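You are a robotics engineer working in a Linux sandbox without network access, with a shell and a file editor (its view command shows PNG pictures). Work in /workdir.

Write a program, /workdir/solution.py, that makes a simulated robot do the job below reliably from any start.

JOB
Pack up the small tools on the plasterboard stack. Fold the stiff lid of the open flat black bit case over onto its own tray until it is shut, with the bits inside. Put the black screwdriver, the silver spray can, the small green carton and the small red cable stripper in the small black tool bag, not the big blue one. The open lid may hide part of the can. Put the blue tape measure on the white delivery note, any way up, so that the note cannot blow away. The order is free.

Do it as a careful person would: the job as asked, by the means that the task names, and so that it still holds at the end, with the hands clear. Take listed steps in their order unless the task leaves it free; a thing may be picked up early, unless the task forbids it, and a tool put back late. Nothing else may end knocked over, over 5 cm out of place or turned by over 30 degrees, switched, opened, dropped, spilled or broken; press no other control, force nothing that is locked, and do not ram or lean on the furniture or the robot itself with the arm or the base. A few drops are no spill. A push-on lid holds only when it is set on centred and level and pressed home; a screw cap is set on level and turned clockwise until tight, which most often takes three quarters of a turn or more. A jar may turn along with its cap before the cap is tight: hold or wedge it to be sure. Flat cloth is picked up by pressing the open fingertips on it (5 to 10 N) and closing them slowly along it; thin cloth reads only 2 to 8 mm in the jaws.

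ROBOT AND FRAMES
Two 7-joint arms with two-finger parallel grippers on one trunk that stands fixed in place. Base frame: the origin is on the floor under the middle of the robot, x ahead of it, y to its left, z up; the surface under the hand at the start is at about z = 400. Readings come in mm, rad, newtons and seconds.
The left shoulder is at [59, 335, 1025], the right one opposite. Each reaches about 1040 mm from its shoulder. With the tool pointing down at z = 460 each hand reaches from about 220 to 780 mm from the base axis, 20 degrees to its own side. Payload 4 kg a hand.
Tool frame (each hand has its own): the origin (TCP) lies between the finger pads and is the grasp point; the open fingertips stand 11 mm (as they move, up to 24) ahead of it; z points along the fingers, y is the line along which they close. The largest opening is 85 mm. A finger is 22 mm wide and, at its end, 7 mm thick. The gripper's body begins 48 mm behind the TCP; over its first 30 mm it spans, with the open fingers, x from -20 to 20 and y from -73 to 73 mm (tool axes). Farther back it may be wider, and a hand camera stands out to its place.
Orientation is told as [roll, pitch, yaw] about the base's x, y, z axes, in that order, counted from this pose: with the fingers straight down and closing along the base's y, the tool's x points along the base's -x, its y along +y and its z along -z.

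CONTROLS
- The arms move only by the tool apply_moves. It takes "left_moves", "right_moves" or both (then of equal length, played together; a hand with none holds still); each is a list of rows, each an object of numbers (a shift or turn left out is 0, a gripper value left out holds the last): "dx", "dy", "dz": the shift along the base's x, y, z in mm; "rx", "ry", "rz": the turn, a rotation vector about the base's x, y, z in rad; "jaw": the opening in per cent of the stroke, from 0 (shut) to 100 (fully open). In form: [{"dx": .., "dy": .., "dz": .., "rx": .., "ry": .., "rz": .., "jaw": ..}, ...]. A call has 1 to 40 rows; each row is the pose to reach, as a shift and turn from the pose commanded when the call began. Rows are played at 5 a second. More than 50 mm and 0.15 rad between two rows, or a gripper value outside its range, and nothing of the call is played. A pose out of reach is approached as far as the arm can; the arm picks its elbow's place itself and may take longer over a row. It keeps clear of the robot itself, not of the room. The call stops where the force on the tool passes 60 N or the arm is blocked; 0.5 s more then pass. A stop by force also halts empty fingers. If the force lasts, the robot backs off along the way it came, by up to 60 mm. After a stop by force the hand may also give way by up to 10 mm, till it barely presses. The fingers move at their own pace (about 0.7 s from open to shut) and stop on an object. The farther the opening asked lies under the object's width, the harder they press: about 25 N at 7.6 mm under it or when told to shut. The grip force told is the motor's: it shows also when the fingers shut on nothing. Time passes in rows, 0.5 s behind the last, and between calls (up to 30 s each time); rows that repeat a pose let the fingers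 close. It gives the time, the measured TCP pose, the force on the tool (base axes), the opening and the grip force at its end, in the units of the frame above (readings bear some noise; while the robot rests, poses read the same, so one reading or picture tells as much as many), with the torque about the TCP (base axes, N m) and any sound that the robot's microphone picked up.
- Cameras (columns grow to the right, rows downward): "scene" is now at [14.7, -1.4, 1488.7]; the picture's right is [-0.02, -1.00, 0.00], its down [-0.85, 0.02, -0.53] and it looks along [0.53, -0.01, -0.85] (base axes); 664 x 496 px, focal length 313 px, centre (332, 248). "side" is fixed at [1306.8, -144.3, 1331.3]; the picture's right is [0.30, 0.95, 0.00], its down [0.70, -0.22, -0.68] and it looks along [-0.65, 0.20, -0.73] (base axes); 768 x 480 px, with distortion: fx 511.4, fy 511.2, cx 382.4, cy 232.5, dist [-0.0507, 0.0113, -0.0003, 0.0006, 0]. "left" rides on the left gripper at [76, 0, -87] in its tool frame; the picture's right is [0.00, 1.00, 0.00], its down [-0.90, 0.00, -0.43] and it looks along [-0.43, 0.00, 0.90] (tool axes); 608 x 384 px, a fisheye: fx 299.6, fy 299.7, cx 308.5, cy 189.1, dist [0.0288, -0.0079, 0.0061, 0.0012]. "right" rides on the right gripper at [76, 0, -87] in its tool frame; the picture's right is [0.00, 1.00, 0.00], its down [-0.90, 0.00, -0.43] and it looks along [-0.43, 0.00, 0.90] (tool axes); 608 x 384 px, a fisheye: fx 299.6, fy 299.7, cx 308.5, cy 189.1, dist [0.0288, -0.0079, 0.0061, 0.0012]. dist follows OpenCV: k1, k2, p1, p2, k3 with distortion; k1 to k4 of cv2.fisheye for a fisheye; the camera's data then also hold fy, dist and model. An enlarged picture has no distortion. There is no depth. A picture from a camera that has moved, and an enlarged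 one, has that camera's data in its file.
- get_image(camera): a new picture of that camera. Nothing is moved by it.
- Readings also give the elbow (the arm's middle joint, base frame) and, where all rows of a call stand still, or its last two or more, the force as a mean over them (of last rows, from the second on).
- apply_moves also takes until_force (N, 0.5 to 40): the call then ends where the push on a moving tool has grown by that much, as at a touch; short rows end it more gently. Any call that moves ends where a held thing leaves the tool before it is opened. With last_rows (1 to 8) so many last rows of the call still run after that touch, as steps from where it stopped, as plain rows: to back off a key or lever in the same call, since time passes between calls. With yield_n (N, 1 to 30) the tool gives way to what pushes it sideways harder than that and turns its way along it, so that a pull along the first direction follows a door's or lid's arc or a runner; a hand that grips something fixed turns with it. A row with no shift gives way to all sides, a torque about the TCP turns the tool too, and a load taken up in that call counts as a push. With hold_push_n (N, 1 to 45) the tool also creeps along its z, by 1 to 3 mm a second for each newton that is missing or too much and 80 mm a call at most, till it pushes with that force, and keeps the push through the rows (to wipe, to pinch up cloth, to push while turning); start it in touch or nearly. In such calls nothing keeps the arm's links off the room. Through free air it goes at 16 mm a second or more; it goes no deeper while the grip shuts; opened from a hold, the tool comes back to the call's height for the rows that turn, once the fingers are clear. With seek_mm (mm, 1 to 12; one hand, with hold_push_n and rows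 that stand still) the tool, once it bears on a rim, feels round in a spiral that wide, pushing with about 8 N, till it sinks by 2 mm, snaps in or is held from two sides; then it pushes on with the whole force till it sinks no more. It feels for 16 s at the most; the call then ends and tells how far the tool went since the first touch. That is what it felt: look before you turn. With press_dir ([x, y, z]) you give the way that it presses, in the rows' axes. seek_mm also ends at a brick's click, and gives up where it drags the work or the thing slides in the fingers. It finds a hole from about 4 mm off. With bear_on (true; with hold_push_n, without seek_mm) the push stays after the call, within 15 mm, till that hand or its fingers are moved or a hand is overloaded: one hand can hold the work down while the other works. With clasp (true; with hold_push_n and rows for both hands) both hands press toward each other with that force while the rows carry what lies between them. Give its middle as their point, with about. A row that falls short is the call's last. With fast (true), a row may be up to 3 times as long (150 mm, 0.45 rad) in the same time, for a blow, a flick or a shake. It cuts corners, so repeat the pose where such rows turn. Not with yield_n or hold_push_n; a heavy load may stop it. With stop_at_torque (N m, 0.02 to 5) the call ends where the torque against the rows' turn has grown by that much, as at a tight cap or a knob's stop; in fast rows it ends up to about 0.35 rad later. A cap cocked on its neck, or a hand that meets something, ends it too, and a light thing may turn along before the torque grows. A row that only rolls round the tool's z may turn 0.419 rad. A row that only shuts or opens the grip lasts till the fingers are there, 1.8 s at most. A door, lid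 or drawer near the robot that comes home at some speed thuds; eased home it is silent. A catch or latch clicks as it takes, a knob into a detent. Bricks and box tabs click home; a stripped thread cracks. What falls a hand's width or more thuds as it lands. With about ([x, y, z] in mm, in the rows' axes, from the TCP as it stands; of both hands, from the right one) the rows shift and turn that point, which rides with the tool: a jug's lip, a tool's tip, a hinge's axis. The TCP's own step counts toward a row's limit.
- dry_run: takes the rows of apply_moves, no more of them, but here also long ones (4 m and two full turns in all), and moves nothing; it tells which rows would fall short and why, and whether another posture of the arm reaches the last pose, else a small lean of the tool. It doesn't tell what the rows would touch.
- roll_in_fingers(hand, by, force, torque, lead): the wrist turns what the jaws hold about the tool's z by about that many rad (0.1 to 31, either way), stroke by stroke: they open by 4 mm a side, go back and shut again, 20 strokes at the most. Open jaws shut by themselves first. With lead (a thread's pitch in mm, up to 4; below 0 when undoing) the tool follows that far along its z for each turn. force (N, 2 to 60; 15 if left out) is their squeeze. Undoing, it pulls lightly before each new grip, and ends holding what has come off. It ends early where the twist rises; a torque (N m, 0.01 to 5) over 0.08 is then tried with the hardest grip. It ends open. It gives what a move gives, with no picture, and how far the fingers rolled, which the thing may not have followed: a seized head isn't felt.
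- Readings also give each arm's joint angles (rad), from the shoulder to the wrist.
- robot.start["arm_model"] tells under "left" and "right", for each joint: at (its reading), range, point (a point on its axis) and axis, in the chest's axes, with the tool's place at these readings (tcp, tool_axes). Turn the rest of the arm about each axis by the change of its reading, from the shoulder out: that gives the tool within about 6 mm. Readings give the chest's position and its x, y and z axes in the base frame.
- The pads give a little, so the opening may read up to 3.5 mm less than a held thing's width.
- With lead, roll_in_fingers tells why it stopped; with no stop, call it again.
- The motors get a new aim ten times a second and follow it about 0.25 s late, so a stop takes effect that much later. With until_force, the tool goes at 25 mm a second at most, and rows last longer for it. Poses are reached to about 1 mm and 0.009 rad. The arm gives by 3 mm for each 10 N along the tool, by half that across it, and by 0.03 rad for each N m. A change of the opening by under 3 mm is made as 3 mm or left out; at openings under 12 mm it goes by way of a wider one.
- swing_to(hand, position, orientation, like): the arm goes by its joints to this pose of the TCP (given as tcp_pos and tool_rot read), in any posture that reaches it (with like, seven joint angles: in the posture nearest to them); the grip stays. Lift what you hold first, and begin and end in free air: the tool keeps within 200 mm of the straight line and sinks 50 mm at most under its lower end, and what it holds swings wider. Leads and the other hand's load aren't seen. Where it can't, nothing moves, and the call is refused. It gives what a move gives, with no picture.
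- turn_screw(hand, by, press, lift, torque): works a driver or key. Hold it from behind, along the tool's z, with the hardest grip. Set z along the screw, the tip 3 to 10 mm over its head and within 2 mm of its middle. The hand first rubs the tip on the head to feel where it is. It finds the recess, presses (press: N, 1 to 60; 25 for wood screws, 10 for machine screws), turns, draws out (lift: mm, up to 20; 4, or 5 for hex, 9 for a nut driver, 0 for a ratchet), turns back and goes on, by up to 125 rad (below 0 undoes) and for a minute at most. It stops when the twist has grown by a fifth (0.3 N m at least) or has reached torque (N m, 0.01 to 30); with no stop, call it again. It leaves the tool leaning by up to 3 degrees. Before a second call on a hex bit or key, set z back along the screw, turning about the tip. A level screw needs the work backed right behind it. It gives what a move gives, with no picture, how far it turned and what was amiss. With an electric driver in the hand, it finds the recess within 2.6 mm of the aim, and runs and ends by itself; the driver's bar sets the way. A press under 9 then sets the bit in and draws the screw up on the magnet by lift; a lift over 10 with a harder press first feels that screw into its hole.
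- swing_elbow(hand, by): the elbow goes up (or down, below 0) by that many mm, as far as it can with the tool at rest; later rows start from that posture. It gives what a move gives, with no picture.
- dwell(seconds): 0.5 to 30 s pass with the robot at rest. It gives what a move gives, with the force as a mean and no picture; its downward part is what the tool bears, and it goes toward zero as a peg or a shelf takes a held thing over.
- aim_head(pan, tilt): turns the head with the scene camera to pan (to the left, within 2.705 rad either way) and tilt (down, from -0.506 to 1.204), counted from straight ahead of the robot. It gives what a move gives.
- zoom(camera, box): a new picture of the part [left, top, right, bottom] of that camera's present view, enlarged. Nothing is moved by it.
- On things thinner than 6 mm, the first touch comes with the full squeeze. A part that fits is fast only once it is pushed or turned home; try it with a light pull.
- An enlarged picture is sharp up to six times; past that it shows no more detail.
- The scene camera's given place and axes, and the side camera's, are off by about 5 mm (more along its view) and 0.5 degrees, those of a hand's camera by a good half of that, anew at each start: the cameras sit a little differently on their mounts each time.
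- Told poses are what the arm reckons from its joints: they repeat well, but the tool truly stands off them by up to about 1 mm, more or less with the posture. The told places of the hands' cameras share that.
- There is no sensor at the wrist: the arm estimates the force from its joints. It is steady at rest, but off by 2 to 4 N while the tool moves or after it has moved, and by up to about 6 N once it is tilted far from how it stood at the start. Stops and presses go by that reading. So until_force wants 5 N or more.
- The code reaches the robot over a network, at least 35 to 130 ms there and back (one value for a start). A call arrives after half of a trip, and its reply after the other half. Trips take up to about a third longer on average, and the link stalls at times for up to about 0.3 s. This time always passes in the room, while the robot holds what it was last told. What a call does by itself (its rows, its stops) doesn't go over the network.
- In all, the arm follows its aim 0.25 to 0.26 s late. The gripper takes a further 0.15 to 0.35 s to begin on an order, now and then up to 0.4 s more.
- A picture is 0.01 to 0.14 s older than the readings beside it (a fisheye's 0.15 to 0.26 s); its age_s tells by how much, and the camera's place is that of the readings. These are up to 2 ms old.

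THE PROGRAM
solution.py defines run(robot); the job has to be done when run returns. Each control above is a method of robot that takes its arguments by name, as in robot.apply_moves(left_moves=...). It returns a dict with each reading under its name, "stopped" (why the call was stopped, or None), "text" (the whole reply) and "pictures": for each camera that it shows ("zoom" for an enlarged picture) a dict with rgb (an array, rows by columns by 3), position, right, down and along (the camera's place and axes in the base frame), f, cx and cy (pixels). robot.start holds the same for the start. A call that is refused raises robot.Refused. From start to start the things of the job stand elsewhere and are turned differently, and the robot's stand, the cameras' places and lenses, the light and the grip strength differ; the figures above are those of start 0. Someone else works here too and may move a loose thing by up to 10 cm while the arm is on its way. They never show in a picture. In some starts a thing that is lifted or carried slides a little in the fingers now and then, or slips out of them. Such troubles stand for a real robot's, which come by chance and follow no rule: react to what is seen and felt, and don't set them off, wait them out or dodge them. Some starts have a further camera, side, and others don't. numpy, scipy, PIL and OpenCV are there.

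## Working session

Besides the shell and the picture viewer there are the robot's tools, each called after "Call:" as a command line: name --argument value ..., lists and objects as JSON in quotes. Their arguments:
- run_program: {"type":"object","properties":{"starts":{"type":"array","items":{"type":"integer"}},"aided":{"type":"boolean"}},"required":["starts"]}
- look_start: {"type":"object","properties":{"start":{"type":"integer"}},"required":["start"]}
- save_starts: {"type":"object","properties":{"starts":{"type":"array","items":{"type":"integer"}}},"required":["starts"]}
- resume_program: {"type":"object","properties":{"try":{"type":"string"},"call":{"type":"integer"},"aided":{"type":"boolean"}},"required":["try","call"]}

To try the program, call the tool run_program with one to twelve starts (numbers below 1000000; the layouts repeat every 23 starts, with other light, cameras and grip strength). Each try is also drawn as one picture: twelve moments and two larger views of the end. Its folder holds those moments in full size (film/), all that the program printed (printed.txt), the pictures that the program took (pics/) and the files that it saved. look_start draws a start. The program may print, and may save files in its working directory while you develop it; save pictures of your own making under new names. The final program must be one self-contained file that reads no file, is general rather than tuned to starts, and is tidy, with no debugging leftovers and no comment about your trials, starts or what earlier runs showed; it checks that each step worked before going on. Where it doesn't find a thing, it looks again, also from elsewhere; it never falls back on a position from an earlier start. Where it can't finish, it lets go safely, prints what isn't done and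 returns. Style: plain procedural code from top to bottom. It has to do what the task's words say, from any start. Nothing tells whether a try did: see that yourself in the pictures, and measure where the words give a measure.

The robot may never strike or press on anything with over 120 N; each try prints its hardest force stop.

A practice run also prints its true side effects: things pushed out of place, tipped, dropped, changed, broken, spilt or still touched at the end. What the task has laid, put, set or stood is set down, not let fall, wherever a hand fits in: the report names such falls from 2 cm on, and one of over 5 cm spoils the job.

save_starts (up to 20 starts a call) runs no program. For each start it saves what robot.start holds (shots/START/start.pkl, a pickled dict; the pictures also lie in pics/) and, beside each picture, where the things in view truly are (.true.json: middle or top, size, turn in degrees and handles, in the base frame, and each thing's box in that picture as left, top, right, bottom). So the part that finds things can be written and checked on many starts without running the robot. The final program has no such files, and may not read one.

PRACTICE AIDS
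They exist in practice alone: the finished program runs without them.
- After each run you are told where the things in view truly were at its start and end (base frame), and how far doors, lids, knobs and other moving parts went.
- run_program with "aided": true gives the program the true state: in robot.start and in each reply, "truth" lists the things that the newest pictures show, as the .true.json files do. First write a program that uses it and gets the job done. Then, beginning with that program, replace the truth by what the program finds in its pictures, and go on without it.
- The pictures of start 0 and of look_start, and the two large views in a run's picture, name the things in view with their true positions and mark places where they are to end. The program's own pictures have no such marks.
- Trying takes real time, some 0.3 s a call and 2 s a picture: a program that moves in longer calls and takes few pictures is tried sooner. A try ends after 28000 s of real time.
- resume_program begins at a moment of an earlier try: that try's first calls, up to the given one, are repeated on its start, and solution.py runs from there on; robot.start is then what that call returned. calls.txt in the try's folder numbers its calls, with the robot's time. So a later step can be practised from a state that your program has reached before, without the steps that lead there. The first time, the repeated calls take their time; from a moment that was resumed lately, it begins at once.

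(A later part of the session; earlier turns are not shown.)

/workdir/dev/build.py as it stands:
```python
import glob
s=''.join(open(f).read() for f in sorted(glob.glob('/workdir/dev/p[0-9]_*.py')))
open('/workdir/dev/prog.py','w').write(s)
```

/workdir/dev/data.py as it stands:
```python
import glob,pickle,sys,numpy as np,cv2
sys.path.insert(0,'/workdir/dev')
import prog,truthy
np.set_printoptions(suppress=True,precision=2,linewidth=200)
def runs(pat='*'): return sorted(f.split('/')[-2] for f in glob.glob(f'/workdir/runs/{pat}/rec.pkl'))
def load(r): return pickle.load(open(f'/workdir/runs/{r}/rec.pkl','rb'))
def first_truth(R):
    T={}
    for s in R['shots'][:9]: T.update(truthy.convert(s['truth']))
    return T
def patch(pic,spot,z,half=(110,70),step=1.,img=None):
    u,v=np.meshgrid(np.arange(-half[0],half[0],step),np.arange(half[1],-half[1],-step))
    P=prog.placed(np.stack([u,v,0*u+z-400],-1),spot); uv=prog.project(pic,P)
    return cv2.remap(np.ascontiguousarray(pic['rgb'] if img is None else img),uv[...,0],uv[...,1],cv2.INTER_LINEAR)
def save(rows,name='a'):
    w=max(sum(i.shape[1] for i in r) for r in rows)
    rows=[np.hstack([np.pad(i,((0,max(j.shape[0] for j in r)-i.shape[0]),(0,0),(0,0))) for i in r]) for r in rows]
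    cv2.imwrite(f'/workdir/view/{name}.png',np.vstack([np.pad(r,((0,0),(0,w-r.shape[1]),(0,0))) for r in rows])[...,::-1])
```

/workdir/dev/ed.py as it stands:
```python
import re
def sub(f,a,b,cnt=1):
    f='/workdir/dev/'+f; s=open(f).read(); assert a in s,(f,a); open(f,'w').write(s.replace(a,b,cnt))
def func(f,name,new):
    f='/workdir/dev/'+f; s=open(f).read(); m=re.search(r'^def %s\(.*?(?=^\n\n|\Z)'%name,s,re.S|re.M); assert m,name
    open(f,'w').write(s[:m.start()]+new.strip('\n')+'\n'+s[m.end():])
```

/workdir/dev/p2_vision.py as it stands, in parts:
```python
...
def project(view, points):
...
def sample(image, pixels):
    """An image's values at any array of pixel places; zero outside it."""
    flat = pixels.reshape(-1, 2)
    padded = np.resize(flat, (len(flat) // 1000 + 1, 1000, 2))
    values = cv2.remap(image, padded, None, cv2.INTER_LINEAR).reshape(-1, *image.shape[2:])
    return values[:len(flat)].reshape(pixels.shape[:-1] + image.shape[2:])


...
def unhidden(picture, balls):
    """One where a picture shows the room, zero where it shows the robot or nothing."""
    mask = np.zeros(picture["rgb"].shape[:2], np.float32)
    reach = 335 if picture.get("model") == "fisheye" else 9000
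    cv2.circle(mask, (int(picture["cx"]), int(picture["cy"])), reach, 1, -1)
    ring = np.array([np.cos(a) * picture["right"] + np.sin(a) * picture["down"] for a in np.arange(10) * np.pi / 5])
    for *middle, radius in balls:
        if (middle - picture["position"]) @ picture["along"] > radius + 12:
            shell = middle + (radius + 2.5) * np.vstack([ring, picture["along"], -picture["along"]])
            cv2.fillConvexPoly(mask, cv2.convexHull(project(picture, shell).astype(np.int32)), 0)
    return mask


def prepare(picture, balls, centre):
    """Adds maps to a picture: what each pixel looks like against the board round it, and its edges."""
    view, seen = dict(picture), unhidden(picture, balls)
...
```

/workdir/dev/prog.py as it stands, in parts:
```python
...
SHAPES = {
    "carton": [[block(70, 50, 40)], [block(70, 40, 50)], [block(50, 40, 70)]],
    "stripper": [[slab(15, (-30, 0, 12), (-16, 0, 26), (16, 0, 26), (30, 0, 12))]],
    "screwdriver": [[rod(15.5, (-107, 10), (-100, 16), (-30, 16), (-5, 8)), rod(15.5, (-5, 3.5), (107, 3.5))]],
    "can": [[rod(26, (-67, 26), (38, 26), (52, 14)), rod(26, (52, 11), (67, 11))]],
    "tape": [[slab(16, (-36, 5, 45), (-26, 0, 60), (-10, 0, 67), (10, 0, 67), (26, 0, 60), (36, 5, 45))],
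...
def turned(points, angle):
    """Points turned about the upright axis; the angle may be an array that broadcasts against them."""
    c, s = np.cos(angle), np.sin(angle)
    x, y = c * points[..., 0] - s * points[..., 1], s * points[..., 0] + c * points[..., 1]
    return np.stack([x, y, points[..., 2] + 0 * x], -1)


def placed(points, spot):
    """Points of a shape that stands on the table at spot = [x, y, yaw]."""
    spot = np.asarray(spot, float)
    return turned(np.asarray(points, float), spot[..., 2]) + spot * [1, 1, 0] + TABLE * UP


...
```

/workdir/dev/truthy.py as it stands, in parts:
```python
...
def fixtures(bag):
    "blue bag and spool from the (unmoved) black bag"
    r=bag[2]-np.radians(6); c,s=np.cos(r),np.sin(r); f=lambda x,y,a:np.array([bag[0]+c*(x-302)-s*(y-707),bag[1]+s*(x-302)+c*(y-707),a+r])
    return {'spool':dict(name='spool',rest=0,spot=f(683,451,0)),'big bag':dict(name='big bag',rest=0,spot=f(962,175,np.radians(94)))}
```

View /workdir/view/a.png

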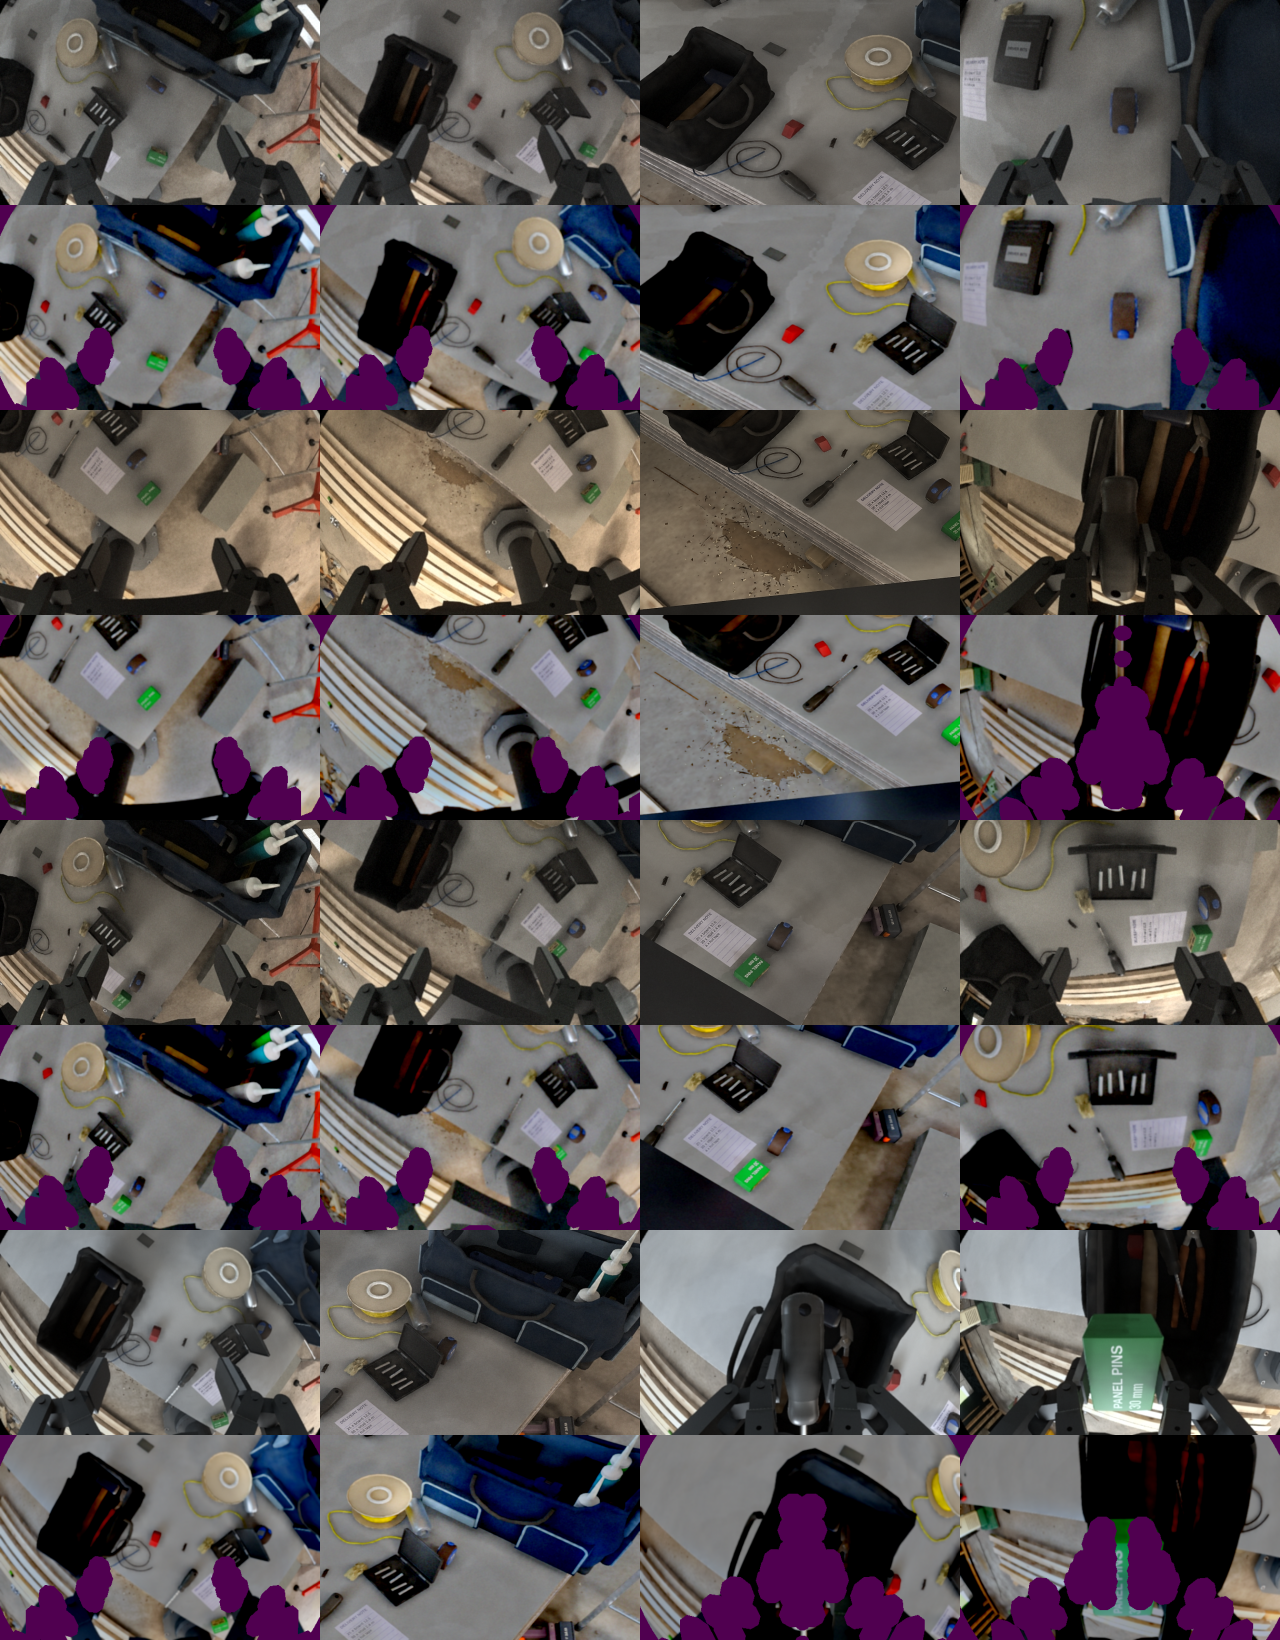

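```bash
cd /workdir/dev; python3 - <<'E'
from ed import *
sub('p2_vision.py','''            cv2.fillConvexPoly(mask, cv2.convexHull(project(picture, shell).astype(np.int32)), 0)
    return mask
''','''            cv2.fillConvexPoly(mask, cv2.convexHull(project(picture, shell).astype(np.int32)), 0)
    if picture.get("model") == "fisheye":
        mask[-22:] = 0
        mask[200:] = np.minimum.accumulate(mask[200:])
    return cv2.morphologyEx(mask, cv2.MORPH_OPEN, np.ones((25, 31)))
''')
E
python3 build.py; cat > v4.py <<'E'
from data import *
xs=np.arange(100,1200,5.); ys=np.arange(-200,920,5.); zs=np.arange(405,720,15.)
P=np.stack(np.meshgrid(xs,ys,zs,indexing='ij'),-1); free=np.zeros(P.shape[:3],np.float32); n=0
for r in runs():
    R=load(r); T=first_truth(R); b=T['bag']['spot']
    W=(prog.turned(P-[302,707,0],b[2]-np.radians(6))+[b[0],b[1],0]).astype(np.float32)
    for i,s in enumerate(R['shots'][:34]):
        if i in(1,3,4,5,6): continue
        v=prog.prepare(s['picture'],s['balls'],s['centre']); o=cv2.GaussianBlur(v['off'],(0,0),1)
        plain=np.float32((np.abs(o.mean(-1))<.14)&(np.ptp(o,axis=-1)<.07))*v['seen']; plain=cv2.erode(cv2.morphologyEx(plain,cv2.MORPH_OPEN,np.ones((13,13))),np.ones((2,2)))
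        free+=prog.sample(plain,prog.project(v,W))*((W-v['position'])@v['along']>30); n+=1
np.savez('/tmp/hull.npz',free=free,xs=xs,ys=ys,zs=zs); print(n)
E
time python3 v4.py
```

```text
488
real	1m0.368s
user	0m50.579s
sys	0m4.730s
```

```bash
cd /workdir/dev; cat > v5.py <<'E'
from data import *
D=np.load('/tmp/hull.npz'); free,xs,ys,zs=D['free'],D['xs'],D['ys'],D['zs']
rows=[]
for spot,half in (([962,175,np.radians(94)],(300,260)),([302,707,np.radians(6)],(200,200))):
  ims=[]
  for z in (420,465,510,540,570,600,630,675):
    k=int((z-405)/15); u,v=np.meshgrid(np.arange(-half[0],half[0],2.),np.arange(half[1],-half[1],-2.)); W=prog.placed(np.stack([u,v,0*u],-1),spot)
    im=cv2.remap(free[:,:,k],np.float32((W[...,1]-ys[0])/5),np.float32((W[...,0]-xs[0])/5),1); im=np.uint8(np.clip(np.sqrt(im)*50,0,255)); im=np.dstack([im]*3)
    im[(v%50==0)|(u%50==0)]=im[(v%50==0)|(u%50==0)]//2+[0,70,0]; im[(v==0)|(u==0)]=[200,0,0]; cv2.putText(im,str(z),(4,14),0,.5,(255,255,0),1); ims.append(im)
  rows+=[ims[:4],ims[4:]]
save(rows)
E
python3 v5.py
```

```text
(no output)
```

View /workdir/view/a.png

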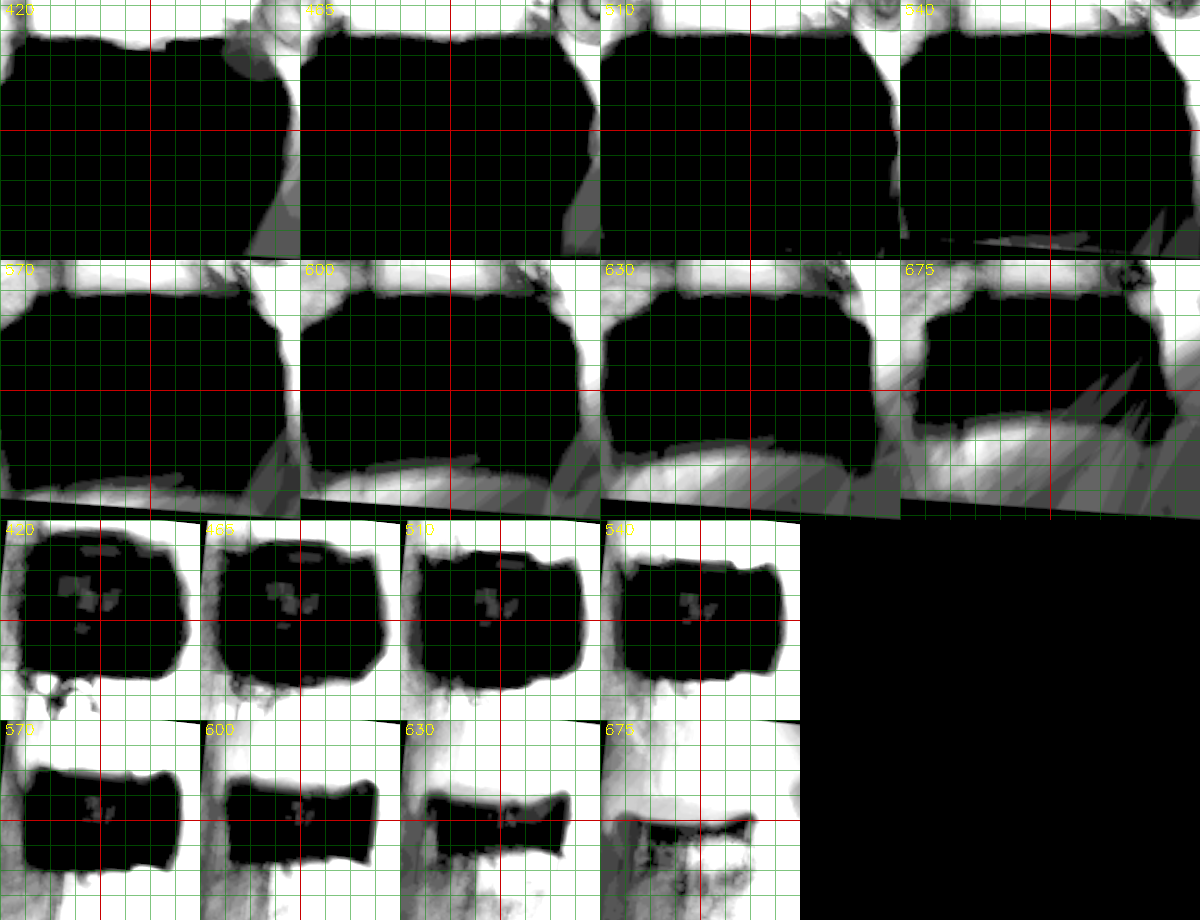

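```bash
cd /workdir/dev; cat > ov.py <<'E'
from data import *
from scipy.spatial import ConvexHull
def overlay(pic,parts,spot,col=(255,0,0),im=None,g=.6,sc=1):
    if im is None: im=cv2.resize(np.uint8(255*(pic['rgb']/255.)**g),None,fx=sc,fy=sc,interpolation=cv2.INTER_CUBIC)
    for p in parts:
        W=prog.placed(p,spot); H=ConvexHull(W); E=set()
        for i,(s,nb) in enumerate(zip(H.simplices,H.neighbors)):
            for j in nb:
                if H.equations[i,:3]@H.equations[j,:3]<.999: E.add(tuple(sorted(set(s)&set(H.simplices[j]))))
        for a,b in E:
            L=np.linspace(W[a],W[b],12)
            if ((L-pic['position'])@pic['along']).min()>0: cv2.polylines(im,[np.int32((prog.project(pic,L)+.5)*sc*8)],False,col,1,cv2.LINE_AA,3)
    return im
E
python3 - <<'E'
from ov import *
R=load('011_start13'); T=first_truth(R); F=truthy.fixtures(T['bag']['spot']); ims=[]
for i in (0,8,11,7,2,17):
    pic=R['shots'][i]['picture']; im=overlay(pic,prog.SHAPES['big bag'][0],F['big bag']['spot']); overlay(pic,prog.SHAPES['bag'][0],T['bag']['spot'],(0,255,0),im); overlay(pic,prog.SHAPES['spool'][0],F['spool']['spot'],(0,255,255),im); ims.append(im)
save([ims[:2],[ims[4],ims[3]],[ims[2],ims[5]]])
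E
```

```text
(no output)
```

View /workdir/view/a.png

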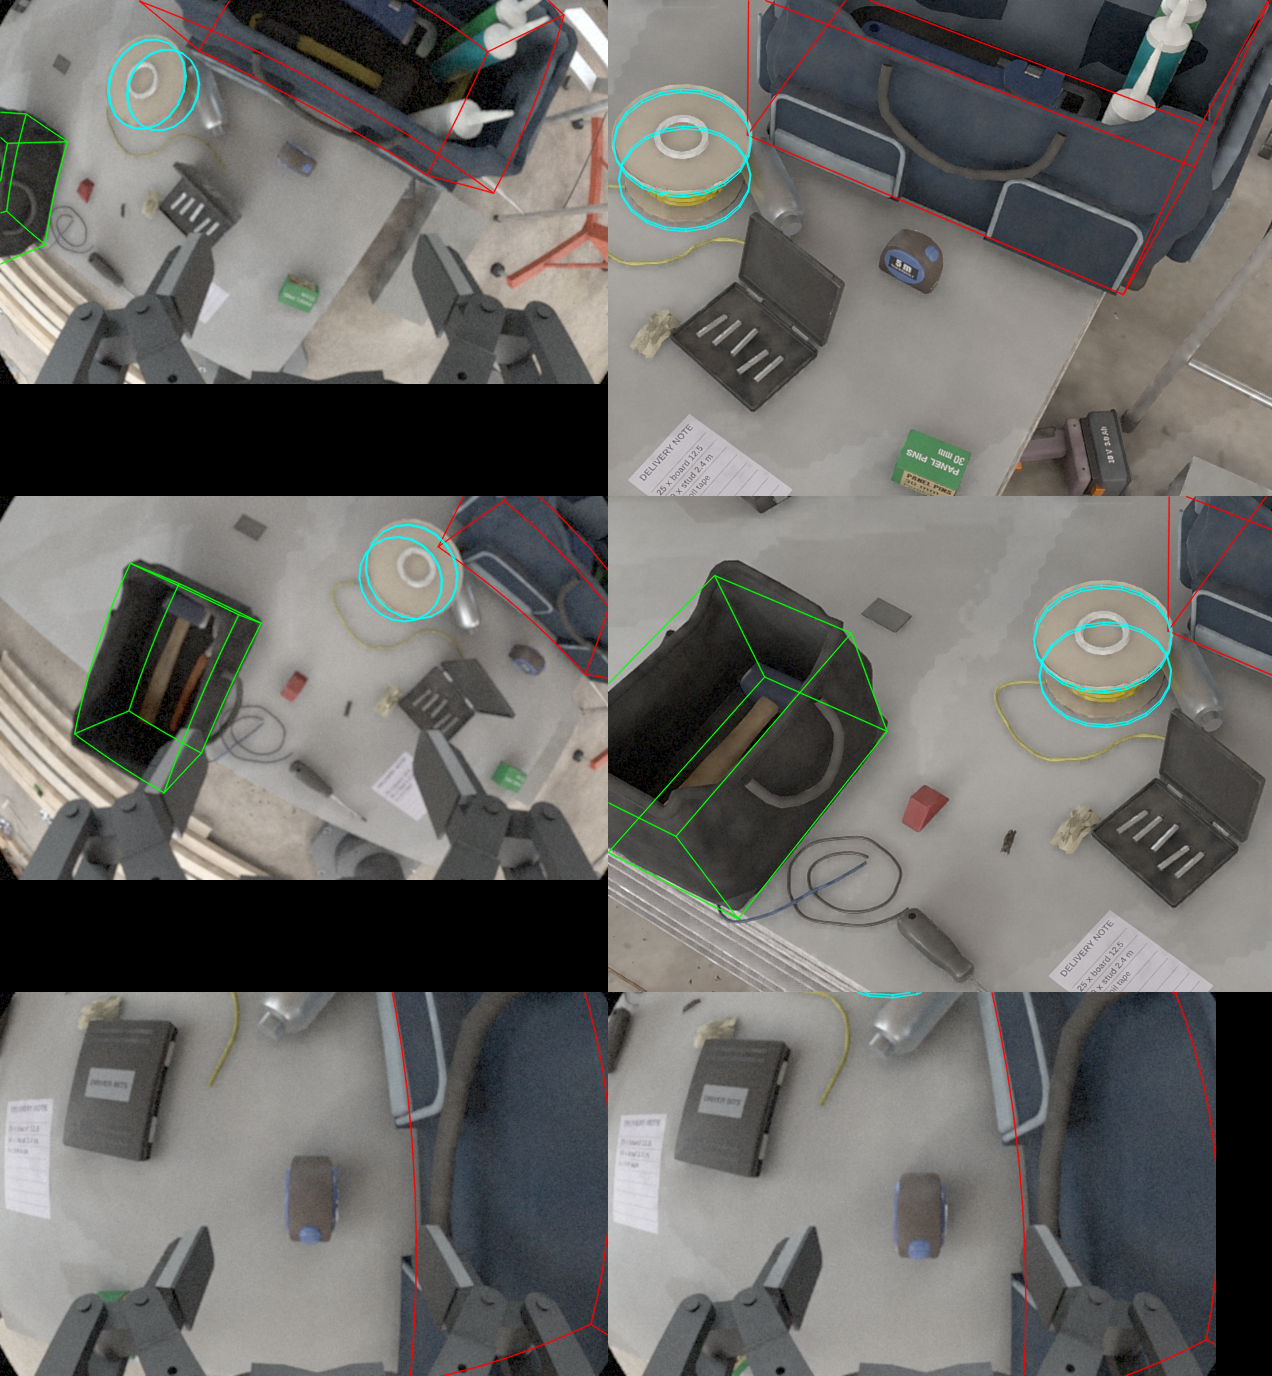

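```bash
cd /workdir/dev; cat >> ov.py <<'E'
from scipy.optimize import least_squares
def tri(obs,spot):
    f=lambda P:np.concatenate([prog.project(p,prog.placed(P,spot)).astype(float)-uv for p,uv in obs])
    r=least_squares(f,[10,10,100.],diff_step=1e-2,x_scale=10); return r.x.round(),np.abs(r.fun).max().round(1)
E
python3 - <<'E'
from ov import *
R=load('011_start13'); T=first_truth(R); F=truthy.fixtures(T['bag']['spot']); P=lambda i:R['shots'][i]['picture']; B=F['big bag']['spot']; b=T['bag']['spot']
print('blue handle mid',tri([(P(8),(362,171)),(P(0),(308,108))],B), tri([(P(8),(362,171)),(P(11),(440,170))],B))
print('blue handle root R',tri([(P(8),(454,134)),(P(0),(398,133))],B),'root L',tri([(P(8),(281,65)),(P(0),(258,56))],B))
print('pocket corner',tri([(P(8),(289,198)),(P(11),(397,134))],B),tri([(P(8),(297,150)),(P(11),(443,112))],B))
print('cartridge tip',tri([(P(8),(538,48)),(P(0),(513,118))],B))
print('small handle',tri([(P(7),(217,287)),(P(2),(235,229))],b))
print('bag corner far R top',tri([(P(7),(235,133)),(P(2),(260,128))],b),'far L top',tri([(P(7),(112,68)),(P(2),(132,66))],b))
E
python3 - <<'E'
from ov import *
rows=[]
for name,z,half,step in (('stripper',413,(55,45),.5),('tape',433,(70,57),.63),('screwdriver',415,(130,45),.5)):
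  ims=[]
  for r in ['011_start12','011_start14','011_start16','011_start17','011_start18']:
    R=load(r); F=[f for f in R['finds'] if f['name']==name and len(f['views'])==1]
    for f in (F[:1] if name=='screwdriver' else F[:1]):
        pic=R['shots'][f['views'][0]]['picture']; im=overlay(pic,prog.SHAPES[name][0],f['truth']['spot'],sc=3,g=.7); c=prog.project(pic,prog.placed([0,0,z-400],f['truth']['spot']))*3
        w,h=(250,300) if name!='screwdriver' else (250,800)
        ims.append(cv2.resize(cv2.getRectSubPix(im,(w,h),tuple(map(float,c))),None,fx=1,fy=1 if name!='screwdriver' else .7))
  rows.append(ims)
  if name!='screwdriver':
    ims=[]
    for r in ['011_start12','011_start14','011_start16','011_start17','011_start18']:
      R=load(r); T=first_truth(R)
      for i in (7,8,5,6):
        pic=R['shots'][i]['picture']; c=prog.project(pic,prog.placed([0,0,z-400],T[name]['spot']))
        if 40<c[0]<620 and 40<c[1]<450: ims.append(cv2.getRectSubPix(overlay(pic,prog.SHAPES[name][0],T[name]['spot'],sc=3,g=.7),(250,230),tuple(map(float,c*3)))); break
    rows.append(ims)
save(rows)
E
```

```text
blue handle mid (array([-27., 166., 108.]), np.float64(17.0)) (array([ -9., 128.,  34.]), np.float64(24.2))
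blue handle root R (array([-122.,  152.,  204.]), np.float64(3.4)) root L (array([ 79., 155., 211.]), np.float64(0.7))
pocket corner (array([ 35., 176.,  26.]), np.float64(0.7)) (array([ 40., 170., 107.]), np.float64(2.1))
cartridge tip (array([-173.,  109.,  323.]), np.float64(10.8))
small handle (array([  -7., -153.,  126.]), np.float64(2.2))
bag corner far R top (array([ 138., -117.,  207.]), np.float64(14.8)) far L top (array([150.,  76., 202.]), np.float64(1.2))
```

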